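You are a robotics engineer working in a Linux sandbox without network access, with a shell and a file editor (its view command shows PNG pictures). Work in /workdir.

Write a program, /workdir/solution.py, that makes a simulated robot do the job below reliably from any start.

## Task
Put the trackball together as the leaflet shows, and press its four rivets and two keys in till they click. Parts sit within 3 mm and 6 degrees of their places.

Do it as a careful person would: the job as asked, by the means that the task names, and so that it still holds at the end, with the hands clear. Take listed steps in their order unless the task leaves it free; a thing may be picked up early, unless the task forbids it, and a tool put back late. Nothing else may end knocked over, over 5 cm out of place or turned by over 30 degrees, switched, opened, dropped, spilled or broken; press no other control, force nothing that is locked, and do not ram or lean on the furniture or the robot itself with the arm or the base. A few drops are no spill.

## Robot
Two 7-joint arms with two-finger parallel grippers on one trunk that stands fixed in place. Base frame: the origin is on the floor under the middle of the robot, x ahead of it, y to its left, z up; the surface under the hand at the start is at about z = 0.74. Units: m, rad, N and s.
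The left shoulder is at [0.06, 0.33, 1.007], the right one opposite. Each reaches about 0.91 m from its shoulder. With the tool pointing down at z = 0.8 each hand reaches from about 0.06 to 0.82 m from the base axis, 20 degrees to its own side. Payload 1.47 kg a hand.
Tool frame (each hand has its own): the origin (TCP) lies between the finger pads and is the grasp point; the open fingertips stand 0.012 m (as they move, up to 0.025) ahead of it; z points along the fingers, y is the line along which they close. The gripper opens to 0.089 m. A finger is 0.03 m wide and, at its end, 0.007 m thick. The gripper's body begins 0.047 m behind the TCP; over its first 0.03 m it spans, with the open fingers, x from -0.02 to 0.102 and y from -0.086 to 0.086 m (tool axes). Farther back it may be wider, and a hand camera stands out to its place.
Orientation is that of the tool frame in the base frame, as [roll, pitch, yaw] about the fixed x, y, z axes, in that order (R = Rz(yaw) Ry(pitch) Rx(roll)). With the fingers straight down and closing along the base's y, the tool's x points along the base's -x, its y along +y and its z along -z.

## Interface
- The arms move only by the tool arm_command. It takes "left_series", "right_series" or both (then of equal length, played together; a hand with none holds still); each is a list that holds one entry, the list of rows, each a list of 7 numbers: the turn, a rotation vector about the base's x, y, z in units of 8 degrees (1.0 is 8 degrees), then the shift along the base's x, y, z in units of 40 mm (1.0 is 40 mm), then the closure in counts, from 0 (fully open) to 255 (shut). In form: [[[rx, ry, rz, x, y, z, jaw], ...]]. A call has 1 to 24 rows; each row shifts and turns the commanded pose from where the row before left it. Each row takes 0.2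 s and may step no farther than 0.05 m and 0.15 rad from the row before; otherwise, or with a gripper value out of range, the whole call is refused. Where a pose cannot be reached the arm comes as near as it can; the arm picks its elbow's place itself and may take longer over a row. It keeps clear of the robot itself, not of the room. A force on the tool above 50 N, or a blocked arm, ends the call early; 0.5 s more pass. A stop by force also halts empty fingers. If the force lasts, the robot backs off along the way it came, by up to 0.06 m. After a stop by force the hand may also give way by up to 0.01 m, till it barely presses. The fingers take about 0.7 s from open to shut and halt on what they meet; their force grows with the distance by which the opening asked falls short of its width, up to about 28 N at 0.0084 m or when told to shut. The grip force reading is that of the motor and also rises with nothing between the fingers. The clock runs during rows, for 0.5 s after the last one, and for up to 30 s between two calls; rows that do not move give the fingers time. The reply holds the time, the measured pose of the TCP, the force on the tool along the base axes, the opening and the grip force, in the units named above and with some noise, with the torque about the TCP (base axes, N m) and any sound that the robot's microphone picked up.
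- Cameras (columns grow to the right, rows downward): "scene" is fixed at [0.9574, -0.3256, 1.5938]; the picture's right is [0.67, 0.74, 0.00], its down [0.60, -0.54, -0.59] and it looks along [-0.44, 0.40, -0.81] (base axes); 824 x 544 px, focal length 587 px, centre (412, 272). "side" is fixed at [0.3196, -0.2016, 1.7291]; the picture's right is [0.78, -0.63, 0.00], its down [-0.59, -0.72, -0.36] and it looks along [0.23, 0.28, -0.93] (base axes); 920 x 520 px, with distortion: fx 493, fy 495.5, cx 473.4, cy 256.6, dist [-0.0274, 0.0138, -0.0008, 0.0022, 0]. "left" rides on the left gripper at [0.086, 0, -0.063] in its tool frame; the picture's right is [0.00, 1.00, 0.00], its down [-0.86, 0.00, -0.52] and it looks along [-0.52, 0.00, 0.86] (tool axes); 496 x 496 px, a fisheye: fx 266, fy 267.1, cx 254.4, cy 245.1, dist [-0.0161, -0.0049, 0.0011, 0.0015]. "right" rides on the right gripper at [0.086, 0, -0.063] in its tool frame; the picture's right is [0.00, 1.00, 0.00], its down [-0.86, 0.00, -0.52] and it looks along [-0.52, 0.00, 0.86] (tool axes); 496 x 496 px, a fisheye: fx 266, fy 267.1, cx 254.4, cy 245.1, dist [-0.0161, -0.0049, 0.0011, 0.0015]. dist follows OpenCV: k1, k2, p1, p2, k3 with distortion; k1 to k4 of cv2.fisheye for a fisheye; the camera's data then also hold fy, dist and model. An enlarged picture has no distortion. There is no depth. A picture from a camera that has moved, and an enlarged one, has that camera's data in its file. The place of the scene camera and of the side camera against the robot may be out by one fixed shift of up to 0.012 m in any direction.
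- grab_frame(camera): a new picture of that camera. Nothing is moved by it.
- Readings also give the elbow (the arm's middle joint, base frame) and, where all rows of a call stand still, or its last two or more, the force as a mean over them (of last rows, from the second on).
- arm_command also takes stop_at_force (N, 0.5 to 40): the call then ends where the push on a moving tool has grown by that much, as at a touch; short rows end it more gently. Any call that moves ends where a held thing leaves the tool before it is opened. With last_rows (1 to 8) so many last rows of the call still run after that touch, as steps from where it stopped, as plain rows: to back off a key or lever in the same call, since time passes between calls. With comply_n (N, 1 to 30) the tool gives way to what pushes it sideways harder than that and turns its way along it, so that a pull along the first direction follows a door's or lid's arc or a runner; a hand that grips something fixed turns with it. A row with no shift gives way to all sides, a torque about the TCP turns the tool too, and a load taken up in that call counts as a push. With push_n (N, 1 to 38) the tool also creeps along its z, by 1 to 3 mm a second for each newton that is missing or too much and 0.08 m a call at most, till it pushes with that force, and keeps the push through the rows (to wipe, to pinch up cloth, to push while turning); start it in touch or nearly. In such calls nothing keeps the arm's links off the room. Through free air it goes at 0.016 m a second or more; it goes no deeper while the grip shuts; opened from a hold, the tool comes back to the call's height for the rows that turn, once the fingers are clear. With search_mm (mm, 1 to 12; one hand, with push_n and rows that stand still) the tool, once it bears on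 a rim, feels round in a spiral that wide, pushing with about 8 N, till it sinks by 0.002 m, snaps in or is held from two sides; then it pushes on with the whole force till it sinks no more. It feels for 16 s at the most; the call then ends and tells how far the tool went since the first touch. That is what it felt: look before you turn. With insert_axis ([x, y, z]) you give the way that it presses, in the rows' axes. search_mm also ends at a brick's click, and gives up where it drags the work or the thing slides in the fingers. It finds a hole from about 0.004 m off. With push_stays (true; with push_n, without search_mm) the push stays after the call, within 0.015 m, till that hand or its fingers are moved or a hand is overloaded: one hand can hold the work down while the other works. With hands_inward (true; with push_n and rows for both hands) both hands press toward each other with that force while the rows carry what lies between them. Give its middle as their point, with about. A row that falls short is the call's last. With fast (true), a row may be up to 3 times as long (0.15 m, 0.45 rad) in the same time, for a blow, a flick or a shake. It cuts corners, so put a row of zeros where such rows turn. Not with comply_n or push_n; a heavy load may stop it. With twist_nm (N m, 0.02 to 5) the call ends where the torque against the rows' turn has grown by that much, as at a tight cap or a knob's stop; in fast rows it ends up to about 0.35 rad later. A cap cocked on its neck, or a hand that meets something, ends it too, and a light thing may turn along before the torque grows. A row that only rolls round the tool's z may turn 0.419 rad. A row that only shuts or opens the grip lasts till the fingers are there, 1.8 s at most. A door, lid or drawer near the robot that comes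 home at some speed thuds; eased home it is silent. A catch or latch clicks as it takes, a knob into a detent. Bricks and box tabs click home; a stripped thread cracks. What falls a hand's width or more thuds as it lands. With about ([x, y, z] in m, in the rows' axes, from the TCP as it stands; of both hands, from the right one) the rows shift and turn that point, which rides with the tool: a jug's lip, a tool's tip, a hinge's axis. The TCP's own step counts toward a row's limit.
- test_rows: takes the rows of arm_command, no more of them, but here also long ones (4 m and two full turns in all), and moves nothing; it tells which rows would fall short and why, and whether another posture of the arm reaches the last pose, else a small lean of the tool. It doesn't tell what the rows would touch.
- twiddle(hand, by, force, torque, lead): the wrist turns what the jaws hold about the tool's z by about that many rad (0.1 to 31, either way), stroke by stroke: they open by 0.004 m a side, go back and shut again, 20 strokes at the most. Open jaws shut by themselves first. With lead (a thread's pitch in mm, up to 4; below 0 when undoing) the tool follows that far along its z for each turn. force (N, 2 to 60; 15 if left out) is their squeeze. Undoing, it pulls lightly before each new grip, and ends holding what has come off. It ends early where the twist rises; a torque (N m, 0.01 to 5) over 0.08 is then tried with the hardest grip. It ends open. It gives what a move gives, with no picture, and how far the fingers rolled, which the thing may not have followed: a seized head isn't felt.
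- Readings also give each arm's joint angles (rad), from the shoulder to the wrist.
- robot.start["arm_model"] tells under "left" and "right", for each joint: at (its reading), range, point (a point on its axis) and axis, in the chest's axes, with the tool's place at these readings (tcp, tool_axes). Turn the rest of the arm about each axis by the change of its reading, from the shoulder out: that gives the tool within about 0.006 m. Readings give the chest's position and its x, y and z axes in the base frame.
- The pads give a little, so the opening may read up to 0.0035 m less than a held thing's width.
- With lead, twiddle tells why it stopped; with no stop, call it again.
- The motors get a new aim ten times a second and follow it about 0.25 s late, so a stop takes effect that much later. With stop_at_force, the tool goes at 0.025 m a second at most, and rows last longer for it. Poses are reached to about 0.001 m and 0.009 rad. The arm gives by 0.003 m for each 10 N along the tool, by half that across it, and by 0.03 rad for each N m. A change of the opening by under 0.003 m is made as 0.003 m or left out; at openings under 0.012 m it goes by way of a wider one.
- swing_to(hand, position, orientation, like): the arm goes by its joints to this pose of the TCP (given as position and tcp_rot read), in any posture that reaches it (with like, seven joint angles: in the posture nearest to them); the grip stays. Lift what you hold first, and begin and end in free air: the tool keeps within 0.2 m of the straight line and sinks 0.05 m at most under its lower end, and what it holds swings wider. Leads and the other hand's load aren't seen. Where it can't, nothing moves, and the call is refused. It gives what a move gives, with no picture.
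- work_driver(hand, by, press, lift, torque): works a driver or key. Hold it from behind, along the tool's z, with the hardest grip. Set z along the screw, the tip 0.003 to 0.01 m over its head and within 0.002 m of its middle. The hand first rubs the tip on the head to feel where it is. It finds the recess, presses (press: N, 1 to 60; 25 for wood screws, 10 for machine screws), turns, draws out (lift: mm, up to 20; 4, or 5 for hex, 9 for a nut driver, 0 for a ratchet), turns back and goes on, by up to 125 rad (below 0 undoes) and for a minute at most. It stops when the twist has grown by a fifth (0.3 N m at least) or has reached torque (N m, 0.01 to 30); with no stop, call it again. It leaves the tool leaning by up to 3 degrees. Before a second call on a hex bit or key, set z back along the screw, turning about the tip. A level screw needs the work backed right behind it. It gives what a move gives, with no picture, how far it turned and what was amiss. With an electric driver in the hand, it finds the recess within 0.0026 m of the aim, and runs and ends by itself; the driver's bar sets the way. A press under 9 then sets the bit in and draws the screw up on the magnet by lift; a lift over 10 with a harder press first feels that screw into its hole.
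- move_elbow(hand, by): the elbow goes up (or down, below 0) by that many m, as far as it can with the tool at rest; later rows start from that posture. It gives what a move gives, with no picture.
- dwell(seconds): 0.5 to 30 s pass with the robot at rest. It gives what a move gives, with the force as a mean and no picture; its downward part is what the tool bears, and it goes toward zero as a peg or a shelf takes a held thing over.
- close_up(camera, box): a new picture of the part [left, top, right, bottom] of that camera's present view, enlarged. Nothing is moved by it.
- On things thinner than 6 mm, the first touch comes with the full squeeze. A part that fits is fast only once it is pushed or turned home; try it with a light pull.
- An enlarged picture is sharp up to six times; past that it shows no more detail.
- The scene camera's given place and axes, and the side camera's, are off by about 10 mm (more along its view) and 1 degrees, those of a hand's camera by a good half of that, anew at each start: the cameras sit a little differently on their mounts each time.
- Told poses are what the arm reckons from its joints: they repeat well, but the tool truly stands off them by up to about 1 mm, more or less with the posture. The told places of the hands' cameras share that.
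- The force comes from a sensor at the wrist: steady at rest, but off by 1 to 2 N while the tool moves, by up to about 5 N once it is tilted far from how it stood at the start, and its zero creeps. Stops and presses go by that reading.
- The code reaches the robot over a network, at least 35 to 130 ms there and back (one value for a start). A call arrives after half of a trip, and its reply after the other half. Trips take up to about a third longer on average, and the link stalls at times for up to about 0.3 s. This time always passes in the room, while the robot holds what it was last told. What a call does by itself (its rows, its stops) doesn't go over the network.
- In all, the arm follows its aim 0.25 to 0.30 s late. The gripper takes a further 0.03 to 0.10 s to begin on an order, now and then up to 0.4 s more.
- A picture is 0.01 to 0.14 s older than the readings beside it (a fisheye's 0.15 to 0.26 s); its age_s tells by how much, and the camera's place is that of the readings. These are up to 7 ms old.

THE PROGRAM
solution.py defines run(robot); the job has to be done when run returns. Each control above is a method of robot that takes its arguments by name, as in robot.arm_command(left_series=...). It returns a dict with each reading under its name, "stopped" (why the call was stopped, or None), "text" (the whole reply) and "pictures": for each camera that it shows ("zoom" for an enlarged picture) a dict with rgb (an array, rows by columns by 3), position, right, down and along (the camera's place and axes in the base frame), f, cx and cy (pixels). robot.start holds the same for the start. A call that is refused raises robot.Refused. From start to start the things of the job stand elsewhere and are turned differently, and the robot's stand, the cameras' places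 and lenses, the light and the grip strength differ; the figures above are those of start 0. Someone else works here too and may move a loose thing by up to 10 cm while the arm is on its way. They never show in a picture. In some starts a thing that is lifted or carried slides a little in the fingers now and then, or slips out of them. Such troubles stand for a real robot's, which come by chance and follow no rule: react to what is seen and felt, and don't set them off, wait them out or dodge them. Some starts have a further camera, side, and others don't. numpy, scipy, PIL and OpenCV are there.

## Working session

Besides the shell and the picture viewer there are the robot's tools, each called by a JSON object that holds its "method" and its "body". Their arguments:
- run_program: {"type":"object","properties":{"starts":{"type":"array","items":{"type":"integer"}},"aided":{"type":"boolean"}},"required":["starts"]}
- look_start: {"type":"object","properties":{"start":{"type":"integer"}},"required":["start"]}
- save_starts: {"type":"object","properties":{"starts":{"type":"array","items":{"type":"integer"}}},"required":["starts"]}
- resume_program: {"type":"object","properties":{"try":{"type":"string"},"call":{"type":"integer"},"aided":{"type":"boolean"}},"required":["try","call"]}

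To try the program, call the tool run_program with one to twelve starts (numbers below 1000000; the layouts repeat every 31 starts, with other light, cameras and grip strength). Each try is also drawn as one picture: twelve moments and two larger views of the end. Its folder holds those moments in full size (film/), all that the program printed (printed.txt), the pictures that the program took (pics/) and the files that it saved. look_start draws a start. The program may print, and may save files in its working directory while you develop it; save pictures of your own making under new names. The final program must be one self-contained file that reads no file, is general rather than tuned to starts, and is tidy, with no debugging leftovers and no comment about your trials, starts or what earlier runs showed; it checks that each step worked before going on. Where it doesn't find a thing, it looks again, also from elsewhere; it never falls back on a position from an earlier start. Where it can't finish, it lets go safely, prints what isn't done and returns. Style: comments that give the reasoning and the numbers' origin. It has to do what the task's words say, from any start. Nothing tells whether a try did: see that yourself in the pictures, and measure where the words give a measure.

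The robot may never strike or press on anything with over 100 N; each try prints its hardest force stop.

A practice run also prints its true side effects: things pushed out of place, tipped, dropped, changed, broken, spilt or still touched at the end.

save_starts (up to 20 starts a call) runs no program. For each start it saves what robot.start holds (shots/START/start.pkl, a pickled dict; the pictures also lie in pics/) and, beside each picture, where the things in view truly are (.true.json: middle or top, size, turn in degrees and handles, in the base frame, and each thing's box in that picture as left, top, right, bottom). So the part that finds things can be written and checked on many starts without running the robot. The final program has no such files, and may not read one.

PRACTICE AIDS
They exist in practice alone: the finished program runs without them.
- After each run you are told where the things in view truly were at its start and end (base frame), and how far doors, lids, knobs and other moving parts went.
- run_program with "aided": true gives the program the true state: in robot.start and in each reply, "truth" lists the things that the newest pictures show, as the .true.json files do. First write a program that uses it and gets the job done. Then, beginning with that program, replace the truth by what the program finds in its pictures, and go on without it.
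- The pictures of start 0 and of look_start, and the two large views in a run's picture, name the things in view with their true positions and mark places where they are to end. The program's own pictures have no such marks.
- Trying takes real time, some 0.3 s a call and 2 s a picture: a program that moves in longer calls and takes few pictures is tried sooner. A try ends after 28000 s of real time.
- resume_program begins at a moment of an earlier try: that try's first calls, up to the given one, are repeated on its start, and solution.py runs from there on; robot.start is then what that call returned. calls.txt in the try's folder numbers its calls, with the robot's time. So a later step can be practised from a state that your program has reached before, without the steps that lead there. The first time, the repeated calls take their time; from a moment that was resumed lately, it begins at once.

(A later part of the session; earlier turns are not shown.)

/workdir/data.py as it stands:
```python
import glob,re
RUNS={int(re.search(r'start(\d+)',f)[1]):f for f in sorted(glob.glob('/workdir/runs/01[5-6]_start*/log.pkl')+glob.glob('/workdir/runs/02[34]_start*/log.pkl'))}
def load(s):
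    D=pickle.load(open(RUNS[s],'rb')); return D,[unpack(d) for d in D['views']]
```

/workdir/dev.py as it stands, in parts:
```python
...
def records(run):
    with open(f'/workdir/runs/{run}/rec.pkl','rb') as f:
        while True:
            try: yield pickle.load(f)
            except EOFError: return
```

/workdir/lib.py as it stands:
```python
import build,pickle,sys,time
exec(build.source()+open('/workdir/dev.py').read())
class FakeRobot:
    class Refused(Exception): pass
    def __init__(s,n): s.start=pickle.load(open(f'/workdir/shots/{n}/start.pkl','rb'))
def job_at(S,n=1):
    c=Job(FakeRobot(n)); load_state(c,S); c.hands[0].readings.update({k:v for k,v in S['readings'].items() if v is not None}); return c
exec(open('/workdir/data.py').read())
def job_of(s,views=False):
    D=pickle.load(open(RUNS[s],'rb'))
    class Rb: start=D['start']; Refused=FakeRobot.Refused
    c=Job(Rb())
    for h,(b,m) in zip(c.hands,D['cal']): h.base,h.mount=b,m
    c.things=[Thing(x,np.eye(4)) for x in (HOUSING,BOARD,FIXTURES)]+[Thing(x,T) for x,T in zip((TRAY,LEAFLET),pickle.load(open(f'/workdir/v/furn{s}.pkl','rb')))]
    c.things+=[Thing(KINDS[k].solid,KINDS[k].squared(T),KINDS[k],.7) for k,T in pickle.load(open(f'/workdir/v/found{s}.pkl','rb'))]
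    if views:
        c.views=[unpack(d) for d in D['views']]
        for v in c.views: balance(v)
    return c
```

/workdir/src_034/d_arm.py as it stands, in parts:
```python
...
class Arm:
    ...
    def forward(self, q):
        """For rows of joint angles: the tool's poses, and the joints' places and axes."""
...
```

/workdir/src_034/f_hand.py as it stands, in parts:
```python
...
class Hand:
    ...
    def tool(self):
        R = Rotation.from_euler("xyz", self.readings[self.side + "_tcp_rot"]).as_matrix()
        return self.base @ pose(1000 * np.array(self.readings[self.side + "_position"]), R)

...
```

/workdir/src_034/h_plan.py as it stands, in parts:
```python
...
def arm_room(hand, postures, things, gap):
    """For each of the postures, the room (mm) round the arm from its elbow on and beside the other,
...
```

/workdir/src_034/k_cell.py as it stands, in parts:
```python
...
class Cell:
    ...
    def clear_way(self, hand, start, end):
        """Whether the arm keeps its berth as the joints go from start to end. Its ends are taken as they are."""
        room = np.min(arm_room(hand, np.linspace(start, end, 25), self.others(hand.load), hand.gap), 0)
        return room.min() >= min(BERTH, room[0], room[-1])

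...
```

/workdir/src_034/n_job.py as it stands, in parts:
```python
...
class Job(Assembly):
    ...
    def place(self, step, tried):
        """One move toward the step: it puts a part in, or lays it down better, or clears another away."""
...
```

{"method": "run_program", "body": {"starts": [55,56,57,58,59,60,61,62,63,64,65,76]}}

```text
start 55: the program ran to its end; ended at 1132 s after 650 calls; force stops 0; side effects: none; picture: runs/034_start55/film.png
truly, at the start (base frame, m): encoder roller middle [0.752, 0.195, 0.756], turned 38.0 degrees; encoder roller middle [0.791, 0.04, 0.751], turned 69.0 degrees; idler roller middle [0.457, 0.108, 0.758], turned -38.0 degrees; optical sensor middle [0.625, 0.309, 0.766], turned -153.0 degrees; optical sensor middle [0.634, 0.17, 0.766], turned -105.0 degrees; click switch middle [0.668, 0.325, 0.75], turned 1.0 degrees; click switch middle [0.761, 0.311, 0.75], turned 95.0 degrees; yellow ball middle [0.494, 0.294, 0.779], turned -156.0 degrees; trackball cover middle [0.65, -0.215, 0.766], turned -90.0 degrees; push rivet middle [0.568, -0.316, 0.757], turned -35.0 degrees; push rivet middle [0.496, -0.2, 0.757], turned 29.0 degrees; push rivet middle [0.501, -0.323, 0.757], turned -50.0 degrees; push rivet middle [0.496, -0.115, 0.757], turned -55.0 degrees; click key middle [0.613, -0.344, 0.75], turned 5.0 degrees; click key middle [0.485, -0.25, 0.76], turned -90.0 degrees; trackball housing middle [0.62, -0.01, 0.777], turned -90.0 degrees
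truly, at the end (base frame, m): encoder roller middle [0.658, -0.017, 0.774], turned -91.0 degrees; encoder roller middle [0.624, 0.015, 0.774], turned -179.0 degrees; idler roller middle [0.607, -0.035, 0.774], turned 135.0 degrees; optical sensor middle [0.674, -0.037, 0.773], turned -90.0 degrees; optical sensor middle [0.605, 0.031, 0.773], turned -1.0 degrees; click switch middle [0.569, 0.02, 0.78], turned 90.0 degrees; click switch middle [0.57, -0.04, 0.78], turned 89.0 degrees; yellow ball middle [0.628, -0.014, 0.792], turned -66.0 degrees; trackball cover middle [0.621, -0.01, 0.79], turned -90.0 degrees; push rivet middle [0.559, -0.073, 0.804], turned -146.0 degrees; push rivet middle [0.681, 0.053, 0.804], turned -142.0 degrees; push rivet middle [0.681, -0.073, 0.804], turned -64.0 degrees; push rivet middle [0.559, 0.053, 0.804], turned 144.0 degrees; click key middle [0.57, 0.02, 0.805], turned 90.0 degrees; click key middle [0.57, -0.04, 0.805], turned 90.0 degrees
Step 1, put in the encoder: the encoder is not rightly in the fingers.
Step 13, put in the rivet: the rivet is not where it was.
The trackball is together, and its rivets and keys have clicked.

start 56: the program ran to its end; ended at 1242 s after 678 calls; force stops 0; side effects: none; picture: runs/034_start56/film.png
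truly, at the start (base frame, m): encoder roller middle [0.469, 0.315, 0.755], turned -134.0 degrees; encoder roller middle [0.432, 0.024, 0.755], turned 34.0 degrees; idler roller middle [0.726, -0.071, 0.758], turned -98.0 degrees; optical sensor middle [0.583, 0.292, 0.766], turned -54.0 degrees; optical sensor middle [0.508, 0.244, 0.766], turned -142.0 degrees; click switch middle [0.484, 0.055, 0.76], turned -168.0 degrees; click switch middle [0.722, 0.235, 0.76], turned 122.0 degrees; yellow ball middle [0.603, 0.196, 0.779], turned -47.0 degrees; trackball cover middle [0.65, -0.215, 0.766], turned -90.0 degrees; push rivet middle [0.54, -0.149, 0.761], turned -90.0 degrees; push rivet middle [0.52, -0.357, 0.751], turned -72.0 degrees; push rivet middle [0.623, -0.12, 0.757], turned -2.0 degrees; push rivet middle [0.58, -0.363, 0.745], turned -145.0 degrees; click key middle [0.499, -0.102, 0.76], turned -101.0 degrees; click key middle [0.5, -0.222, 0.76], turned 174.0 degrees; trackball housing middle [0.62, -0.01, 0.777], turned -90.0 degrees
truly, at the end (base frame, m): encoder roller middle [0.625, 0.016, 0.774], turned -180.0 degrees; encoder roller middle [0.658, -0.017, 0.774], turned -90.0 degrees; idler roller middle [0.608, -0.035, 0.774], turned -45.0 degrees; optical sensor middle [0.605, 0.031, 0.773], turned 0.0 degrees; optical sensor middle [0.674, -0.036, 0.773], turned -90.0 degrees; click switch middle [0.569, -0.04, 0.78], turned -91.0 degrees; click switch middle [0.569, 0.02, 0.78], turned -90.0 degrees; yellow ball middle [0.628, -0.014, 0.792], turned 56.0 degrees; trackball cover middle [0.621, -0.01, 0.79], turned -90.0 degrees; push rivet middle [0.559, -0.073, 0.804], turned -78.0 degrees; push rivet middle [0.681, 0.053,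 0.804], turned 12.0 degrees; push rivet middle [0.681, -0.073, 0.804], turned -86.0 degrees; push rivet middle [0.559, 0.053, 0.804], turned -108.0 degrees; click key middle [0.57, 0.02, 0.805], turned -90.0 degrees; click key middle [0.57, -0.04, 0.805], turned -90.0 degrees
Step 12, put in the rivet: the rivet is not rightly in the fingers.
The trackball is together, and its rivets and keys have clicked.

start 57: the program ran to its end; ended at 1617 s after 856 calls; force stops 0; side effects: none; picture: runs/034_start57/film.png
truly, at the start (base frame, m): encoder roller middle [0.405, 0.097, 0.76], turned 93.0 degrees; encoder roller middle [0.451, -0.028, 0.76], turned -12.0 degrees; idler roller middle [0.37, -0.13, 0.748], turned 137.0 degrees; optical sensor middle [0.646, 0.277, 0.747], turned 0.0 degrees; optical sensor middle [0.509, 0.187, 0.766], turned 173.0 degrees; click switch middle [0.69, 0.222, 0.76], turned 157.0 degrees; click switch middle [0.499, 0.283, 0.75], turned -111.0 degrees; yellow ball middle [0.397, 0.226, 0.779], turned -4.0 degrees; trackball cover middle [0.6, -0.265, 0.766], turned -90.0 degrees; push rivet middle [0.461, -0.155, 0.757], turned 36.0 degrees; push rivet middle [0.428, -0.246, 0.757], turned 15.0 degrees; push rivet middle [0.607, -0.17, 0.757], turned -88.0 degrees; push rivet middle [0.6, -0.368, 0.757], turned 38.0 degrees; click key middle [0.463, -0.42, 0.75], turned 0.0 degrees; click key middle [0.435, -0.3, 0.76], turned -90.0 degrees; trackball housing middle [0.57, -0.06, 0.777], turned -90.0 degrees
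truly, at the end (base frame, m): encoder roller middle [0.575, -0.034, 0.774], turned -180.0 degrees; encoder roller middle [0.608, -0.067, 0.774], turned -90.0 degrees; idler roller middle [0.558, -0.085, 0.774], turned -45.0 degrees; optical sensor middle [0.555, -0.018, 0.773], turned 0.0 degrees; optical sensor middle [0.623, -0.086, 0.773], turned -90.0 degrees; click switch middle [0.519, -0.09, 0.78], turned 89.0 degrees; click switch middle [0.52, -0.029, 0.78], turned -90.0 degrees; yellow ball middle [0.578, -0.064, 0.792], turned 101.0 degrees; trackball cover middle [0.571, -0.06, 0.79], turned -90.0 degrees; push rivet middle [0.509, -0.123, 0.804], turned -124.0 degrees; push rivet middle [0.631, -0.123, 0.804], turned -79.0 degrees; push rivet middle [0.631, 0.003, 0.804], turned 54.0 degrees; push rivet middle [0.509, 0.003, 0.804], turned 146.0 degrees; click key middle [0.52, -0.03, 0.805], turned 90.0 degrees; click key middle [0.52, -0.09, 0.805], turned 90.0 degrees
Step 3, put in the idler: the idler is not where it was.
Step 5, put in the sensor: the hand met something on its way down.
Step 5, put in the sensor: the hand met something on its way down.
Step 7, put in the switch: the switch cannot be made out in the fingers.
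Step 7, put in the switch: not in its place: switch.
Step 13, put in the rivet: the rivet is not rightly in the fingers.
The trackball is together, and its rivets and keys have clicked.

start 58: the program ran to its end; ended at 2001 s after 1080 calls; force stops 0; side effects: none; picture: runs/034_start58/film.png
truly, at the start (base frame, m): encoder roller middle [0.674, 0.375, 0.755], turned -78.0 degrees; encoder roller middle [0.541, 0.277, 0.756], turned -160.0 degrees; idler roller middle [0.539, 0.22, 0.753], turned -112.0 degrees; optical sensor middle [0.699, 0.19, 0.766], turned 179.0 degrees; optical sensor middle [0.761, 0.183, 0.757], turned 1.0 degrees; click switch middle [0.598, 0.127, 0.76], turned -118.0 degrees; click switch middle [0.565, 0.166, 0.76], turned -119.0 degrees; yellow ball middle [0.575, 0.353, 0.779], turned 93.0 degrees; trackball cover middle [0.74, -0.142, 0.766], turned 96.0 degrees; push rivet middle [0.598, -0.047, 0.757], turned 80.0 degrees; push rivet middle [0.71, -0.263, 0.757], turned 52.0 degrees; push rivet middle [0.654, -0.305, 0.745], turned 167.0 degrees; push rivet middle [0.621, -0.098, 0.757], turned 177.0 degrees; click key middle [0.585, -0.13, 0.76], turned -90.0 degrees; click key middle [0.61, -0.294, 0.75], turned -176.0 degrees; trackball kit board middle [0.695, 0.04, 0.752], turned -90.0 degrees
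truly, at the end (base frame, m): encoder roller middle [0.725, 0.065, 0.774], turned -179.0 degrees; encoder roller middle [0.758, 0.033, 0.774], turned -91.0 degrees; idler roller middle [0.708, 0.015, 0.774], turned 135.0 degrees; optical sensor middle [0.774, 0.013, 0.773], turned -90.0 degrees; optical sensor middle [0.705, 0.081, 0.773], turned 0.0 degrees; click switch middle [0.67, 0.07, 0.78], turned 90.0 degrees; click switch middle [0.669, 0.01, 0.78], turned 90.0 degrees; yellow ball middle [0.728, 0.036, 0.792], turned -133.0 degrees; trackball cover middle [0.721, 0.04, 0.79], turned -90.0 degrees; push rivet middle [0.659, 0.103, 0.804], turned 146.0 degrees; push rivet middle [0.781, -0.023, 0.804], turned -146.0 degrees; push rivet middle [0.659, -0.023, 0.804], turned -169.0 degrees; push rivet middle [0.781, 0.103, 0.804], turned 162.0 degrees; click key middle [0.67, 0.01, 0.805], turned -90.0 degrees; click key middle [0.67, 0.07, 0.805], turned 90.0 degrees
Step 5, put in the sensor: the hand met something on its way down.
Step 5, put in the sensor: the hand met something on its way down.
Step 5, put in the sensor: the hand met something on its way down.
Step 9, put in the cover: the cover is not where it was.
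Step 12, put in the rivet: the rivet would not go in as it was held.
Step 12, put in the rivet: the rivet would not go in as it was held.
Step 13, put in the rivet: the hand met something on its way down.
Step 13, put in the rivet: the rivet is not where it was.
Step 15, put in the key: the key is not where it was.
The trackball is together, and its rivets and keys have clicked.

start 59: the program ran to its end; ended at 1251 s after 674 calls; force stops 0; side effects: none; picture: runs/034_start59/film.png
truly, at the start (base frame, m): encoder roller middle [0.451, 0.245, 0.758], turned -34.0 degrees; encoder roller middle [0.817, 0.403, 0.751], turned 87.0 degrees; idler roller middle [0.46, 0.417, 0.753], turned 116.0 degrees; optical sensor middle [0.464, 0.286, 0.766], turned -8.0 degrees; optical sensor middle [0.494, 0.173, 0.766], turned -141.0 degrees; click switch middle [0.472, 0.353, 0.76], turned 79.0 degrees; click switch middle [0.547, 0.325, 0.76], turned -9.0 degrees; yellow ball middle [0.423, 0.06, 0.769], turned 45.0 degrees; trackball cover middle [0.65, -0.115, 0.766], turned -90.0 degrees; push rivet middle [0.582, -0.213, 0.757], turned -55.0 degrees; push rivet middle [0.59, -0.011, 0.757], turned 74.0 degrees; push rivet middle [0.502, -0.221, 0.757], turned -22.0 degrees; push rivet middle [0.644, -0.222, 0.757], turned -37.0 degrees; click key middle [0.523, -0.278, 0.75], turned -121.0 degrees; click key middle [0.481, -0.075, 0.76], turned -46.0 degrees; trackball housing middle [0.62, 0.09, 0.777], turned -90.0 degrees
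truly, at the end (base frame, m): encoder roller middle [0.658, 0.083, 0.774], turned -90.0 degrees; encoder roller middle [0.625, 0.115, 0.774], turned -180.0 degrees; idler roller middle [0.607, 0.066, 0.774], turned 135.0 degrees; optical sensor middle [0.606, 0.131, 0.773], turned 0.0 degrees; optical sensor middle [0.674, 0.063, 0.773], turned -90.0 degrees; click switch middle [0.569, 0.061, 0.78], turned -90.0 degrees; click switch middle [0.57, 0.12, 0.78], turned -90.0 degrees; yellow ball middle [0.628, 0.086, 0.792], turned -15.0 degrees; trackball cover middle [0.621, 0.09, 0.79], turned -90.0 degrees; push rivet middle [0.559, 0.027, 0.804], turned -161.0 degrees; push rivet middle [0.681, 0.027, 0.804], turned -104.0 degrees; push rivet middle [0.559, 0.153, 0.804], turned 147.0 degrees; push rivet middle [0.681, 0.153, 0.804], turned 108.0 degrees; click key middle [0.57, 0.12, 0.805], turned 90.0 degrees; click key middle [0.57, 0.06, 0.805], turned 90.0 degrees
Step 14, put in the key: the key is not rightly in the fingers.
Step 15, put in the key: the key is not where it was.
The trackball is together, and its rivets and keys have clicked.

start 60: the program ran to its end; ended at 1402 s after 793 calls; force stops 0; side effects: none; picture: runs/034_start60/film.png
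truly, at the start (base frame, m): encoder roller middle [0.849, 0.119, 0.755], turned -151.0 degrees; encoder roller middle [0.775, 0.25, 0.76], turned -16.0 degrees; idler roller middle [0.851, -0.024, 0.753], turned -46.0 degrees; optical sensor middle [0.601, 0.278, 0.756], turned 176.0 degrees; optical sensor middle [0.755, 0.201, 0.766], turned 136.0 degrees; click switch middle [0.633, 0.169, 0.76], turned 20.0 degrees; click switch middle [0.613, 0.078, 0.76], turned 61.0 degrees; yellow ball middle [0.591, -0.027, 0.779], turned 51.0 degrees; trackball cover middle [0.741, -0.299, 0.766], turned 92.0 degrees; push rivet middle [0.586, -0.401, 0.746], turned 9.0 degrees; push rivet middle [0.608, -0.188, 0.757], turned 105.0 degrees; push rivet middle [0.673, -0.174, 0.757], turned 5.0 degrees; push rivet middle [0.659, -0.406, 0.745], turned 116.0 degrees; click key middle [0.585, -0.23, 0.76], turned -90.0 degrees; click key middle [0.689, -0.418, 0.75], turned 55.0 degrees; trackball kit board middle [0.695, -0.06, 0.752], turned -90.0 degrees
truly, at the end (base frame, m): encoder roller middle [0.725, -0.034, 0.774], turned -180.0 degrees; encoder roller middle [0.758, -0.068, 0.774], turned -90.0 degrees; idler roller middle [0.707, -0.084, 0.774], turned -45.0 degrees; optical sensor middle [0.774, -0.087, 0.773], turned -89.0 degrees; optical sensor middle [0.705, -0.018, 0.773], turned 0.0 degrees; click switch middle [0.669, -0.029, 0.78], turned -90.0 degrees; click switch middle [0.67, -0.09, 0.78], turned 90.0 degrees; yellow ball middle [0.728, -0.064, 0.792], turned -159.0 degrees; trackball cover middle [0.721, -0.06, 0.79], turned -90.0 degrees; push rivet middle [0.659, 0.003, 0.804], turned 133.0 degrees; push rivet middle [0.781, -0.123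, 0.804], turned -138.0 degrees; push rivet middle [0.781, 0.003, 0.804], turned -154.0 degrees; push rivet middle [0.659, -0.123, 0.804], turned -76.0 degrees; click key middle [0.67, -0.09, 0.805], turned -90.0 degrees; click key middle [0.67, -0.03, 0.805], turned 90.0 degrees
Step 3, put in the idler: the hand met something on its way down.
Step 3, put in the idler: the idler is not rightly in the fingers.
Step 3, put in the idler: the idler cannot be gripped where it seems to lie.
Step 3, put in the idler: the idler cannot be gripped where it seems to lie.
Step 3, put in the idler: the idler cannot be gripped where it seems to lie.
The trackball is together, and its rivets and keys have clicked.

start 61: the program ran to its end; ended at 1770 s after 1240 calls; force stops 0; side effects: tb switch0 on the floor; picture: runs/034_start61/film.png
truly, at the start (base frame, m): encoder roller middle [0.621, 0.271, 0.76], turned -79.0 degrees; encoder roller middle [0.485, 0.341, 0.751], turned -117.0 degrees; idler roller middle [0.723, 0.099, 0.758], turned -170.0 degrees; optical sensor middle [0.718, -0.044, 0.766], turned 13.0 degrees; optical sensor middle [0.743, 0.136, 0.766], turned 6.0 degrees; click switch middle [0.689, 0.32, 0.746], turned 180.0 degrees; click switch middle [0.765, 0.039, 0.746], turned -29.0 degrees; yellow ball middle [0.766, 0.267, 0.769], turned 160.0 degrees; trackball cover middle [0.665, -0.251, 0.766], turned -174.0 degrees; push rivet middle [0.548, -0.364, 0.746], turned 37.0 degrees; push rivet middle [0.503, -0.322, 0.757], turned -65.0 degrees; push rivet middle [0.676, -0.118, 0.757], turned -10.0 degrees; push rivet middle [0.705, -0.148, 0.757], turned -67.0 degrees; click key middle [0.48, -0.214, 0.76], turned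 -87.0 degrees; click key middle [0.503, -0.109, 0.76], turned -31.0 degrees; trackball housing middle [0.62, -0.01, 0.777], turned -90.0 degrees
truly, at the end (base frame, m): encoder roller middle [0.657, -0.017, 0.774], turned -92.0 degrees; encoder roller middle [0.624, 0.015, 0.774], turned -179.0 degrees; idler roller middle [0.607, -0.035, 0.774], turned 135.0 degrees; optical sensor middle [0.673, -0.037, 0.773], turned -91.0 degrees; optical sensor middle [0.605, 0.031, 0.773], turned 0.0 degrees; click switch middle [-0.165, 0.739, 0.006], turned 106.0 degrees; click switch middle [0.569, -0.039, 0.78], turned -90.0 degrees; yellow ball middle [0.766, 0.267, 0.769], turned 160.0 degrees; trackball cover middle [0.665, -0.251, 0.766], turned -174.0 degrees; push rivet middle [0.548, -0.364, 0.746], turned 37.0 degrees; push rivet middle [0.503, -0.322, 0.757], turned -65.0 degrees; push rivet middle [0.676, -0.118, 0.757], turned -10.0 degrees; push rivet middle [0.705, -0.148, 0.757], turned -67.0 degrees; click key middle [0.48, -0.214, 0.76], turned -87.0 degrees; click key middle [0.503, -0.109, 0.76], turned -31.0 degrees
Step 4, put in the sensor: the sensor is not where it was.
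Step 6, put in the switch: the switch is not where it was.
Step 6, put in the switch: the switch is not rightly in the fingers.
Step 6, put in the switch: the switch is not where it was.
Step 7, put in the switch: the right arm did not get there (it fell short).
Step 7, put in the switch: no switch is to be seen.
Step 7, put in the switch: the switch is not where it was.
Step 7, put in the switch: no switch is to be seen.
Step 7, put in the switch: no switch is to be seen.
Step 7, put in the switch: no switch is to be seen.
Step 7, put in the switch: no switch is to be seen.
Step 7, put in the switch: no switch is to be seen.
Step 7, put in the switch: no switch is to be seen.
Step 7, put in the switch: no switch is to be seen.
Step 7, put in the switch: no switch is to be seen.
Not done: put in the switch (step 7); put in the ball (step 8); put in the cover (step 9); put in the rivet (s

start 62: the program ran to its end; ended at 2003 s after 982 calls; force stops 0; side effects: none; picture: runs/034_start62/film.png
truly, at the start (base frame, m): encoder roller middle [0.609, 0.23, 0.76], turned 129.0 degrees; encoder roller middle [0.496, 0.08, 0.76], turned 46.0 degrees; idler roller middle [0.402, 0.176, 0.748], turned -35.0 degrees; optical sensor middle [0.552, 0.308, 0.766], turned 116.0 degrees; optical sensor middle [0.488, 0.296, 0.766], turned -100.0 degrees; click switch middle [0.408, -0.046, 0.75], turned 105.0 degrees; click switch middle [0.765, 0.273, 0.75], turned -31.0 degrees; yellow ball middle [0.628, 0.115, 0.779], turned 12.0 degrees; trackball cover middle [0.639, -0.18, 0.766], turned 6.0 degrees; push rivet middle [0.505, -0.12, 0.757], turned -86.0 degrees; push rivet middle [0.504, -0.278, 0.757], turned -119.0 degrees; push rivet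 middle [0.517, -0.325, 0.757], turned -52.0 degrees; push rivet middle [0.483, -0.363, 0.745], turned -111.0 degrees; click key middle [0.602, -0.338, 0.757], turned -139.0 degrees; click key middle [0.528, -0.365, 0.75], turned 11.0 degrees; trackball housing middle [0.62, -0.01, 0.777], turned -90.0 degrees
truly, at the end (base frame, m): encoder roller middle [0.625, 0.015, 0.774], turned -179.0 degrees; encoder roller middle [0.658, -0.018, 0.774], turned -91.0 degrees; idler roller middle [0.608, -0.035, 0.774], turned -45.0 degrees; optical sensor middle [0.605, 0.031, 0.773], turned 1.0 degrees; optical sensor middle [0.674, -0.037, 0.773], turned -89.0 degrees; click switch middle [0.569, -0.04, 0.78], turned 89.0 degrees; click switch middle [0.569, 0.021, 0.78], turned -90.0 degrees; yellow ball middle [0.628, -0.014, 0.792], turned 117.0 degrees; trackball cover middle [0.621, -0.01, 0.79], turned -90.0 degrees; push rivet middle [0.681, 0.053, 0.804], turned -161.0 degrees; push rivet middle [0.681, -0.073, 0.804], turned -65.0 degrees; push rivet middle [0.559, 0.053, 0.804], turned 169.0 degrees; push rivet middle [0.559, -0.073, 0.804], turned -149.0 degrees; click key middle [0.57, 0.02, 0.805], turned -89.0 degrees; click key middle [0.57, -0.04, 0.805], turned 90.0 degrees
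Step 12, put in the rivet: the hand met something on its way down.
Step 12, put in the rivet: the hand met something on its way down.
Step 12, put in the rivet: the hand met something on its way down.
Step 12, put in the rivet: the hand met something on its way down.
Step 12, put in the rivet: the hand met something on its way down.
Step 12, put in the rivet: the hand met something on its way down.
Step 12, put in the rivet: the hand met something on its way down.
Step 13, put in the rivet: the rivet is not rightly in the fingers.
Step 13, put in the rivet: the rivet is not rightly in the fingers.
Step 13, put in the rivet: the rivet is not rightly in the fingers.
Step 13, put in the rivet: the rivet is not rightly in the fingers.
Step 13, put in the rivet: the rivet is not rightly in the fingers.
Step 13, put in the rivet: the left arm did not get there (stopped (left hand): the held thing left the tool; 
The trackball is together, and its rivets and keys have clicked.

start 63: the program ran to its end; ended at 1351 s after 732 calls; force stops 0; side effects: none; picture: runs/034_start63/film.png
truly, at the start (base frame, m): encoder roller middle [0.475, 0.231, 0.76], turned 77.0 degrees; encoder roller middle [0.773, 0.248, 0.75], turned 98.0 degrees; idler roller middle [0.557, 0.091, 0.758], turned -6.0 degrees; optical sensor middle [0.733, 0.032, 0.766], turned 12.0 degrees; optical sensor middle [0.738, -0.046, 0.766], turned -91.0 degrees; click switch middle [0.722, -0.007, 0.76], turned -18.0 degrees; click switch middle [0.551, 0.299, 0.76], turned -150.0 degrees; yellow ball middle [0.499, -0.075, 0.779], turned -82.0 degrees; trackball cover middle [0.667, -0.317, 0.766], turned -56.0 degrees; push rivet middle [0.58, -0.177, 0.757], turned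 -120.0 degrees; push rivet middle [0.602, -0.124, 0.757], turned -11.0 degrees; push rivet middle [0.509, -0.144, 0.757], turned 113.0 degrees; push rivet middle [0.521, -0.359, 0.745], turned 81.0 degrees; click key middle [0.664, -0.146, 0.76], turned -121.0 degrees; click key middle [0.504, -0.282, 0.76], turned 141.0 degrees; trackball housing middle [0.62, -0.01, 0.777], turned -90.0 degrees
truly, at the end (base frame, m): encoder roller middle [0.658, -0.017, 0.774], turned -90.0 degrees; encoder roller middle [0.625, 0.016, 0.774], turned -179.0 degrees; idler roller middle [0.608, -0.035, 0.774], turned -45.0 degrees; optical sensor middle [0.605, 0.031, 0.773], turned 0.0 degrees; optical sensor middle [0.673, -0.037, 0.773], turned -90.0 degrees; click switch middle [0.569, 0.02, 0.78], turned -90.0 degrees; click switch middle [0.57, -0.04, 0.78], turned 90.0 degrees; yellow ball middle [0.628, -0.014, 0.792], turned -23.0 degrees; trackball cover middle [0.621, -0.01, 0.79], turned -90.0 degrees; push rivet middle [0.681, 0.053, 0.804], turned 86.0 degrees; push rivet middle [0.559, 0.053, 0.804], turned 132.0 degrees; push rivet middle [0.681, -0.073, 0.804], turned -84.0 degrees; push rivet middle [0.559, -0.073, 0.804], turned -101.0 degrees; click key middle [0.57, 0.02, 0.805], turned -90.0 degrees; click key middle [0.57, -0.04, 0.805], turned -91.0 degrees
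Step 3, put in the idler: the idler is not where it was.
Step 12, put in the rivet: the rivet is not where it was.
Step 12, put in the rivet: the rivet is not where it was.
The trackball is together, and its rivets and keys have clicked.

start 64: the program ran to its end; ended at 1168 s after 640 calls; force stops 0; side effects: none; picture: runs/034_start64/film.png
truly, at the start (base frame, m): encoder roller middle [0.556, 0.131, 0.76], turned -137.0 degrees; encoder roller middle [0.622, 0.11, 0.761], turned 123.0 degrees; idler roller middle [0.474, 0.076, 0.748], turned 69.0 degrees; optical sensor middle [0.549, 0.22, 0.766], turned 97.0 degrees; optical sensor middle [0.551, 0.285, 0.766], turned -175.0 degrees; click switch middle [0.628, 0.249, 0.76], turned -36.0 degrees; click switch middle [0.506, -0.079, 0.76], turned 173.0 degrees; yellow ball middle [0.544, -0.01, 0.779], turned 176.0 degrees; trackball cover middle [0.717, -0.213, 0.766], turned 79.0 degrees; push rivet middle [0.608, -0.327, 0.757], turned 72.0 degrees; push rivet middle [0.529, -0.295, 0.757], turned 31.0 degrees; push rivet middle [0.636, -0.356, 0.746], turned 34.0 degrees; push rivet middle [0.566, -0.366, 0.746], turned 38.0 degrees; click key middle [0.529, -0.154, 0.76], turned -177.0 degrees; click key middle [0.535, -0.25, 0.76], turned -90.0 degrees; trackball kit board middle [0.645, -0.01, 0.752], turned -90.0 degrees
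truly, at the end (base frame, m): encoder roller middle [0.708, -0.018, 0.774], turned -90.0 degrees; encoder roller middle [0.675, 0.016, 0.774], turned -180.0 degrees; idler roller middle [0.657, -0.035, 0.774], turned -45.0 degrees; optical sensor middle [0.655, 0.031, 0.773], turned 1.0 degrees; optical sensor middle [0.723, -0.036, 0.773], turned -89.0 degrees; click switch middle [0.619, 0.02, 0.78], turned -90.0 degrees; click switch middle [0.619, -0.039, 0.78], turned -89.0 degrees; yellow ball middle [0.678, -0.014, 0.792], turned -35.0 degrees; trackball cover middle [0.671, -0.01, 0.79], turned -90.0 degrees; push rivet middle [0.731, -0.073, 0.804], turned -78.0 degrees; push rivet middle [0.731, 0.053, 0.804], turned 93.0 degrees; push rivet middle [0.609, 0.053, 0.804], turned 160.0 degrees; push rivet middle [0.609, -0.073, 0.804], turned -130.0 degrees; click key middle [0.62, 0.02, 0.805], turned -89.0 degrees; click key middle [0.62, -0.04, 0.805], turned -90.0 degrees
Step 3, put in the idler: the hand met something on its way down.
The trackball is together, and its rivets and keys have clicked.

start 65: the program ran to its end; ended at 1653 s after 951 calls; force stops 0; side effects: none; picture: runs/034_start65/film.png
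truly, at the start (base frame, m): encoder roller middle [0.462, 0.417, 0.755], turned -42.0 degrees; encoder roller middle [0.551, 0.351, 0.76], turned -161.0 degrees; idler roller middle [0.405, 0.073, 0.748], turned -47.0 degrees; optical sensor middle [0.454, 0.058, 0.766], turned -10.0 degrees; optical sensor middle [0.464, 0.322, 0.766], turned -133.0 degrees; click switch middle [0.576, 0.261, 0.76], turned -72.0 degrees; click switch middle [0.738, 0.285, 0.76], turned -140.0 degrees; yellow ball middle [0.496, 0.212, 0.779], turned -61.0 degrees; trackball cover middle [0.657, -0.166, 0.766], turned 67.0 degrees; push rivet middle [0.495, -0.022, 0.757], turned -54.0 degrees; push rivet middle [0.489, -0.182, 0.757], turned -61.0 degrees; push rivet middle [0.577, -0.028, 0.757], turned 53.0 degrees; push rivet middle [0.67, -0.009, 0.757], turned 74.0 degrees; click key middle [0.51, -0.13, 0.76], turned -126.0 degrees; click key middle [0.51, -0.244, 0.755], turned 134.0 degrees; trackball housing middle [0.62, 0.09, 0.777], turned -90.0 degrees
truly, at the end (base frame, m): encoder roller middle [0.625, 0.115, 0.774], turned -179.0 degrees; encoder roller middle [0.658, 0.083, 0.774], turned -91.0 degrees; idler roller middle [0.608, 0.065, 0.774], turned 135.0 degrees; optical sensor middle [0.606, 0.132, 0.773], turned 0.0 degrees; optical sensor middle [0.673, 0.064, 0.773], turned -90.0 degrees; click switch middle [0.569, 0.06, 0.78], turned -90.0 degrees; click switch middle [0.569, 0.12, 0.78], turned 90.0 degrees; yellow ball middle [0.628, 0.086, 0.792], turned -136.0 degrees; trackball cover middle [0.621, 0.09, 0.79], turned -90.0 degrees; push rivet middle [0.559, 0.027, 0.804], turned -161.0 degrees; push rivet middle [0.559, 0.153, 0.804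], turned 139.0 degrees; push rivet middle [0.681, 0.027, 0.804], turned -161.0 degrees; push rivet middle [0.681, 0.153, 0.804], turned 60.0 degrees; click key middle [0.57, 0.119, 0.805], turned 90.0 degrees; click key middle [0.57, 0.059, 0.805], turned 90.0 degrees
Step 14, put in the key: not in its place: key.
Step 14, put in the key: the key is not where it was.
The trackball is together, and its rivets and keys have clicked.

start 76: the program ran to its end; ended at 1402 s after 762 calls; force stops 0; side effects: none; picture: runs/034_start76/film.png
truly, at the start (base frame, m): encoder roller middle [0.699, 0.076, 0.755], turned -179.0 degrees; encoder roller middle [0.7, 0.206, 0.756], turned 19.0 degrees; idler roller middle [0.443, 0.142, 0.758], turned -64.0 degrees; optical sensor middle [0.681, 0.326, 0.766], turned -29.0 degrees; optical sensor middle [0.397, 0.126, 0.766], turned -47.0 degrees; click switch middle [0.379, 0.282, 0.746], turned -89.0 degrees; click switch middle [0.426, 0.012, 0.76], turned 66.0 degrees; yellow ball middle [0.566, 0.216, 0.779], turned -179.0 degrees; trackball cover middle [0.605, -0.079, 0.766], turned -173.0 degrees; push rivet middle [0.466, -0.117, 0.757], turned 103.0 degrees; push rivet middle [0.452, -0.262, 0.745], turned 127.0 degrees; push rivet middle [0.453, -0.215, 0.757], turned -87.0 degrees; push rivet middle [0.443, -0.043, 0.757], turned -50.0 degrees; click key middle [0.481, -0.018, 0.76], turned -86.0 degrees; click key middle [0.436, -0.167, 0.76], turned 15.0 degrees; trackball housing middle [0.57, 0.09, 0.777], turned -90.0 degrees
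truly, at the end (base frame, m): encoder roller middle [0.575, 0.115, 0.774], turned -180.0 degrees; encoder roller middle [0.608, 0.083, 0.774], turned -91.0 degrees; idler roller middle [0.558, 0.065, 0.774], turned 135.0 degrees; optical sensor middle [0.556, 0.131, 0.773], turned 0.0 degrees; optical sensor middle [0.623, 0.063, 0.773], turned -90.0 degrees; click switch middle [0.519, 0.12, 0.78], turned 90.0 degrees; click switch middle [0.519, 0.06, 0.78], turned 90.0 degrees; yellow ball middle [0.578, 0.086, 0.792], turned 106.0 degrees; trackball cover middle [0.571, 0.09, 0.79], turned -90.0 degrees; push rivet middle [0.509, 0.153, 0.804], turned -176.0 degrees; push rivet middle [0.509, 0.027, 0.804], turned -168.0 degrees; push rivet middle [0.631, 0.153, 0.804], turned 71.0 degrees; push rivet middle [0.631, 0.027, 0.804], turned -142.0 degrees; click key middle [0.52, 0.06, 0.805], turned -90.0 degrees; click key middle [0.52, 0.12, 0.805], turned 90.0 degrees
Step 11, put in the rivet: the hand met something on its way down.
Step 13, put in the rivet: the rivet is not where it was.
The trackball is together, and its rivets and keys have clicked.
```

```bash
cd /workdir; grep CONTACT runs/034_*/log.txt | cut -c1-200 | head; grep REFUSED runs/034_*/log.txt | wc -l; sed -n '/== 5 switch 0/,/== 6 switch 5/p' runs/034_start61/log.txt | cut -c1-230; head -1 runs/034_start61/log.txt
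```

```text
79
== 5 switch 0 t 396 call 257 cpu 91 MB 547
  took switch [69.5, 330.2, -4.0] left 20 gap 23.9 lean 15 cost 3.4 match 0.0 of 0.77 off [0.0, 0.0, 0.0] pic 16 the switch is not where it was
Step 6, put in the switch: the switch is not where it was.
  stock 4 gone [] new swi[69,330,-3]0.74/90
== 5 switch 1 t 447 call 276 cpu 114 MB 547
  took switch [145.3, 48.4, -3.6] left 16 gap 0.0 lean 30 cost 6.4 match 0.85 of 0.63 off [-0.1, -0.1, 0.0] pic 17 the switch is not rightly in the fingers
Step 6, put in the switch: the switch is not rightly in the fingers.
  stock 4 gone [] new swi[152,4,-4]0.83/90
== 5 switch 2 t 504 call 299 cpu 138 MB 547
  took switch [69.3, 330.1, -3.3] left 20 gap 23.9 lean 15 cost 4.8 match 0.0 of 0.74 off [0.0, 0.0, 0.0] pic 18 the switch is not where it was
Step 6, put in the switch: the switch is not where it was.
  stock 4 gone [] new swi[69,330,-4]0.65/89
== 5 switch 3 t 553 call 318 cpu 162 MB 547
  took switch [152.3, 3.8, -3.6] right 20 gap 19.9 lean 30 cost 3.9 match 0.59 of 0.83 off [0.5, 0.1, 0.0] pic 19 
    [333] 4.0 FORCE tip [-145.5, -4.0, 11.4] gap 19.9
  laid down [-145.0, -6.6, 6.0] lean 30 
== 5 switch 4 t 607 call 335 cpu 186 MB 547
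  took switch [-145.0, -6.6, 6.0] left 20 gap 19.9 lean 60 cost 5.2 match 0.88 of 0.83 off [-1.8, -1.0, 0.0] pic 20 
  laid down [-145.0, -0.0, 10.0] lean 30 
== 5 switch 5 t 645 call 353 cpu 193 MB 547
  took switch [-145.0, -0.0, 10.0] right 12 gap 12.3 lean 0 cost 1.6 match 0.79 of 0.83 off [1.8, -0.6, 0.0] pic 21 
  held [-0.4, -0.2, -0.6, -0.0, -2.9, -0.0] 0.62 pic 22
  register [1.8, -0.4, 0.1, -0.1]
  feel True 9 drop 0.0 lean 3 | 0.1,-0.1,6.8 -1.0,0.2,6.2~ 0.3,0.1,6.2 -0.8,-0.5,6.6 .. 1.3,-0.3,6.7 0.3,-0.6,6.8 0.7,0.6,3.9~ 1.0,0.6,1.0~
  audit 0:0.80/0.2,-0.1,2 1:0.77/0.4,0.1,0 2:0.74/0.4,-0.1,0 3:0.68/1.0,-0.3,2 4:0.70/0.6,-0.3,2 5:0.82/0.6,0.1,0 base [0.5, -0.1, -0.1] pic 23
== 6 switch 0 t 710 call 392 cpu 200 MB 547
  took switch [69.2, 330.0, -3.7] left 20 gap 19.9 lean 14 cost 6.6 match 0.95 of 0.65 off [0.0, -0.5, 0.0] pic 24 
    [407] 4.0 FORCE tip [-112.0, 194.7, 12.3] gap 19.9
  laid down [-123.4, 194.9, 6.2] lean 14 
== 6 switch 1 t 770 call 409 cpu 222 MB 547
  took switch [-123.4, 194.9, 6.2] right 20 gap 19.9 lean 59 cost 5.2 match 0.8 of 0.65 off [-1.5, -0.7, -0.0] pic 25 
    REFUSED the right hand's swing_to was refused: it found no way there; nothing moved
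    REFUSED the right hand's swing_to was refused: it found no way there; nothing moved
    REFUSED the right hand's swing_to was refused: it found no way there; nothing moved
    REFUSED the right hand's swing_to was refused: it found no way there; nothing moved
    REFUSED the right hand's swing_to was refused: it found no way there; nothing moved
    REFUSED the right hand's swing_to was refused: it found no way there; nothing moved
    REFUSED the right hand's swing_to was refused: it found no way there; nothing moved
    REFUSED the right hand's swing_to was refused: it found no way there; nothing moved
    REFUSED the right hand's swing_to was refused: it found no way there; nothing moved
    REFUSED the right hand's swing_to was refused: it found no way there; nothing moved
    REFUSED the right hand's swing_to was refused: it found no way there; nothing moved
    REFUSED the right hand's swing_to was refused: it found no way there; nothing moved
  laid down [-130.0, 105.0, 10.0] lean 30 the right arm did not get there (it fell short)
Step 7, put in the switch: the right arm did not get there (it fell short).
    REFUSED the right hand's swing_to was refused: it found no way there; nothing moved
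    REFUSED the right hand's swing_to was refused: it found no way there; nothing moved
    REFUSED the right hand's swing_to was refused: it found no way there; nothing moved
    REFUSED the right hand's swing_to was refused: it found no way there; nothing moved
    REFUSED the right hand's swing_to was refused: it found no way there; nothing moved
    REFUSED the right hand's swing_to was refused: it found no way there; nothing moved
  laid down [-123.4, 194.9, 6.2] lean 59 the right arm did not get there (it fell short)
    [450] 4.0 FORCE tip [-211.2, 406.9, 356.3] gap 19.9
    [451] HEARD thud, thud tip [-210.3, 406.6, 356.2]
  stock 4 gone [] new 
  stock 8 gone [] new 
== 6 switch 2 t 891 call 530 cpu 266 MB 547
Step 7, put in the switch: no switch is to be seen.
  stock 4 gone [] new 
  stock 8 gone [] new swi[-285,-326,1]0.44/136
== 6 switch 3 t 982 call 608 cpu 299 MB 547
  took switch [-285.4, -325.7, 1.5] right 12 gap 16.3 lean 54 cost 4.0 match 0.04 of 0.44 off [-1.0, -0.1, 0.0] pic 26 the switch is not where it was
Step 7, put in the switch: the switch is not where it was.
  stock 4 gone [] new 
  stock 8 gone [] new 
== 6 switch 4 t 1100 call 693 cpu 363 MB 547
Step 7, put in the switch: no switch is to be seen.
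  stock 4 gone [] new 
  stock 8 gone [] new 
== 6 switch 5 t 1193 call 771 cpu 403 MB 547
  stock 8 gone [] new bal[146,277,18]0.83/0 cov[45,-241,17]0.80/0 swi[145,49,-4]0.86/90 swi[70,330,-4]0.77/90 enc[-136,351,1]0.80/8 enc[1,280,10]0.75/7 sen[123,146,17]0.74/0 sen[99,-34,17]0.69/0 riv[-72,-355,-4]0.78/71 riv[-118,-313,7]0.69/91 riv[85,-139,7]0.66/91 riv[56,-108,7]0.65/89 idl[103,109,9]0.71/1 key[-117,-99,10]0.63/1 key[-140,-204,10]0.62/0
```

```bash
cd /workdir && sed -n 418,455p runs/034_start61/calls.txt | cut -c1-200; cat pick.py | head -20; python3 pick.py v/p.jpg 5 034:61:16,17,18,19,25; for s in 55 56 57 58 59 60 61 62 63 64 65 76; do echo -n "$s:$(grep -c REFUSED runs/034_start$s/log.txt) "; done
```

```text
418 801.6 s arm_command
419 802.8 s arm_command
420 804.3 s arm_command
421 806.2 s swing_to
422 807.3 s swing_to
423 808.5 s arm_command
424 809.6 s arm_command
425 810.9 s arm_command
426 812.0 s arm_command
427 813.1 s arm_command
428 813.9 s arm_command
429 815.1 s arm_command
430 816.6 s arm_command
431 817.8 s arm_command
432 820.4 s swing_to
433 825.2 s swing_to
434 826.5 s dwell
435 826.6 s close_up
436 828.9 s swing_to
437 830.2 s dwell
438 830.3 s close_up
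439 832.5 s swing_to
440 833.9 s dwell
441 834.0 s close_up
442 836.8 s swing_to
443 838.1 s dwell
444 838.2 s close_up
445 847.8 s swing_to
446 849.2 s dwell
447 849.3 s close_up
448 849.4 s close_up
449 849.5 s close_up
450 849.7 s close_up
451 849.9 s close_up
452 850.0 s close_up
453 856.2 s swing_to
454 857.5 s dwell
455 857.7 s close_up
import sys,cv2,numpy as np
# python3 pick.py out cols RUN:START:n,n,... : step pictures side by side
ims=[]
for a in sys.argv[3:]:
    run,s,ns=a.split(':')
    for n in map(int,ns.split(',')):
        im=cv2.imread(f'runs/{run}_start{s}/steps{n//20}.jpg'); k=n%20
        im=im[k//5*300:k//5*300+300,k%5*300:k%5*300+300].copy(); cv2.putText(im,s,(260,18),0,.6,(0,255,255),2); ims.append(im)
c=int(sys.argv[2])
while len(ims)%c: ims.append(ims[0]*0)
cv2.imwrite(sys.argv[1],np.vstack([np.hstack(ims[i:i+c]) for i in range(0,len(ims),c)]))
55:4 56:4 57:1 58:7 59:3 60:10 61:21 62:1 63:8 64:3 65:5 76:12 
```

View /workdir/v/p.jpg

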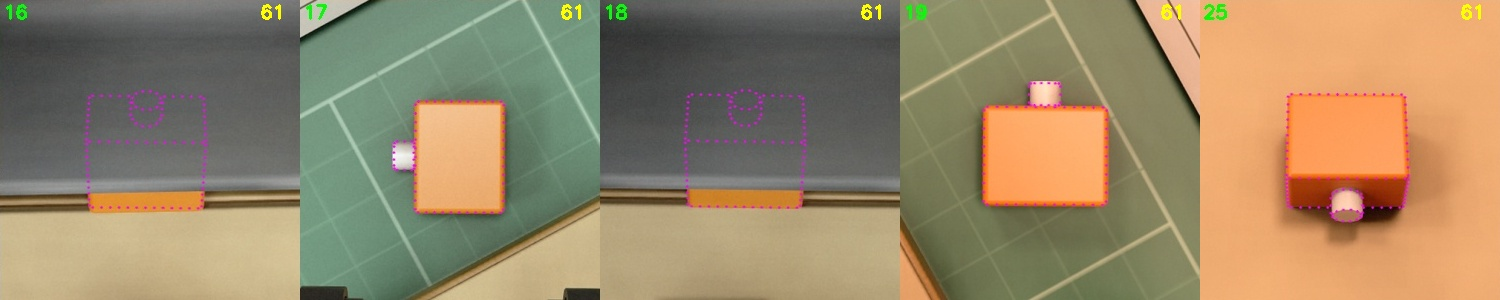

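```bash
cd /workdir && cat > t43.py <<'E'
from lib import *
R=list(records('034_start61'))
for k,r in enumerate(R):
    if 400<r['call']<470:
        S=r['state']; print(k,r['tag'],r['call'],np.round(S['readings']['right_joint angles'],2),np.round(S['readings']['left_joint angles'],2),S['readings']['right_position'])
k=[k for k,r in enumerate(R) if r['tag']=='step' and r['call']==409][0]
c=job_at(R[k]['state'])
def pick(part,hold):
    print('pick',hold.hand.side,hold.posture.round(2),hold.tool[:3,3]); c.h=hold
def lay(hold):
    h=hold.hand; print('lay',hold.posture.round(2),hold.tool[:3,3],c.clear_way(h,c.h.posture,hold.posture))
    Q=np.linspace(c.h.posture,hold.posture,9); T=h.base@h.arm.forward(Q)[0]
    print(T[:,:3,3].round()); print(np.round(arm_room(h,Q,c.things,20.)))
c.pick=pick; c.lay_down=lay
c.place(6,1)
print(c.hands[1].arm.limits)
E
python3 t43.py; cat src/d_arm.py
```

```text
48 take 403 [-0.2  -0.8  -0.03  2.46 -0.02  1.49 -2.33] [-0.08  0.61  0.02  1.33  0.25  1.24  1.42] [0.3009, -0.3911, 1.0479]
49 step 409 [-0.2  -0.8  -0.03  2.46 -0.02  1.49 -2.33] [ 0.28  0.11  0.04  2.49 -0.23  0.3  -2.62] [0.3009, -0.3911, 1.0478]
50 take 423 [ 0.99  1.12  0.58  1.04  1.47 -1.34 -1.2 ] [-0.2  -0.8  -0.04  2.46 -0.02  1.49 -2.33] [0.4714, 0.1846, 0.9127]
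51 stock 465 [-0.2  -0.8  -0.03  2.46 -0.02  1.49 -2.34] [-0.1  -0.68 -0.04  2.6  -0.06  1.06 -2.94] [0.3008, -0.391, 1.0482]
pick right [ 1.    1.08  0.65  1.15  1.46 -1.43 -1.13] [-144.36  195.48   29.06]
lay [ 1.12  0.45 -0.09  1.65 -0.54  1.11 -1.32] [-149.54  116.28   31.21] False
[[-196.  197.  163.]
 [-167.  286.  214.]
 [-179.  367.  261.]
 [-219.  424.  282.]
 [-263.  444.  268.]
 [-285.  421.  227.]
 [-273.  356.  181.]
 [-231.  255.  157.]
 [-176.  131.  172.]]
[[ 32.  40. -13. -59. -80. -60. -42.  33.  77.]
 [133. 185. 230. 255. 239. 195. 148. 122. 138.]]
[[-3.05  3.05]
 [-2.02  2.06]
 [-3.05  3.05]
 [-0.05  3.16]
 [-3.05  3.05]
 [-1.66  3.11]
 [-3.05  3.05]]


# ----------------------------------------------------------------------------------------------
# An arm's kinematics, from the model that the robot tells.
# ----------------------------------------------------------------------------------------------

class Arm:
    MIDDLE = np.array([0, 0.3, 0, 1.6, 0, 1.2, 0])        # elbow up, tool down in front of the shoulder

    def __init__(self, start, side):
        model = start["arm_model"][side]
        chest = pose(1000 * np.array(start["chest position"]), np.array(start["chest axes"]).T)
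        self.at, self.limits = np.array(model["at"]), np.array(model["range"])
        self.points = apply(chest, 1000 * np.array(model["point"]))
        self.axes = unit(np.array(model["axis"]) @ chest[:3, :3].T)
        self.tool = chest @ pose(1000 * np.array(model["tcp"]), np.array(model["tool_axes"]).T)
        self.crosses = [np.cross(np.eye(3), a) for a in self.axes]
        self.shoulder = self.points[1]
        self.span = norm(self.points[3] - self.shoulder) + norm(self.points[4] - self.points[3])
        wrist = apply(inv(self.tool), self.points[4])
        self.wrist_back, self.wrist_aside = -wrist[2], norm(wrist[:2])

    def forward(self, q):
        """For rows of joint angles: the tool's poses, and the joints' places and axes."""
        R, t, points, axes = np.tile(np.eye(3), (len(q), 1, 1)), np.zeros((len(q), 3)), [], []
        for j, K in enumerate(self.crosses):
            points.append(R @ self.points[j] + t)
            axes.append(R @ self.axes[j])
            a = (q[:, j] - self.at[j])[:, None, None]
            R = R @ (np.eye(3) + np.sin(a) * K + (1 - np.cos(a)) * (K @ K))
            t = points[-1] - R @ self.points[j]
        T = np.tile(np.eye(4), (len(q), 1, 1))
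        T[:, :3, :3], T[:, :3, 3] = R, t
        return T @ self.tool, np.stack(points, 1), np.stack(axes, 1)

    def solve(self, T, q, rounds=50):
        """Damped least squares from each row of q. The spare freedom keeps the arm's two roll joints
        small, so the elbow stays up. Returns the angles and whether they reach T."""
        for k in range(rounds):
            now, points, axes = self.forward(q)
            error = np.c_[(T[..., :3, 3] - now[:, :3, 3]) / 300,
                          Rotation.from_matrix(T[..., :3, :3] @ now[:, :3, :3].transpose(0, 2, 1)).as_rotvec()]
            J = np.concatenate([np.cross(axes, now[:, None, :3, 3] - points) / 300, axes], 2)
            pull = -q * [0, 0, 0.2, 0, 0.1, 0, 0] * (k < rounds - 20)
            wish = error - np.einsum("nji,nj->ni", J, pull)
            step = pull + (J @ np.linalg.solve(J.transpose(0, 2, 1) @ J + 1e-3 * np.eye(6), wish[..., None]))[..., 0]
            q = q + step * np.minimum(1, 0.3 / np.maximum(np.abs(step).max(1, keepdims=True), 1e-9))
            q = np.clip(q, self.limits[:, 0] + 0.06, self.limits[:, 1] - 0.06)
        return q, norm(error, axis=1) < 2e-3

    def postures(self, T, now):
        """The sound postures that reach T, the nearest to the present one first."""
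        seeds = np.tile(self.MIDDLE, (6, 1))
        seeds[:, 6] = np.linspace(-2.6, 2.6, 6)
        q, reached = self.solve(T, np.vstack([now, seeds]))
        q = q[reached & (np.abs(q[:, 2]) < 1.6) & (np.abs(q[:, 4]) < 2.2)]
        return q[np.argsort(np.abs(q - now).max(1) + 3 * np.abs(q[:, 2]) + np.abs(q[:, 4]))]

    def spare_reach(self, T):
        """How much farther (mm) the arm could stretch at these tool poses. The wrist's middle lies
        beside the tool's axis, and the last joint can turn it toward the shoulder."""
        back = T[..., :3, 3] - self.wrist_back * T[..., :3, 2] - self.shoulder
        along = (back * T[..., :3, 2]).sum(-1)
        aside = np.sqrt(np.maximum((back * back).sum(-1) - along ** 2, 0))
        return self.span - np.hypot(along, aside - self.wrist_aside)
```

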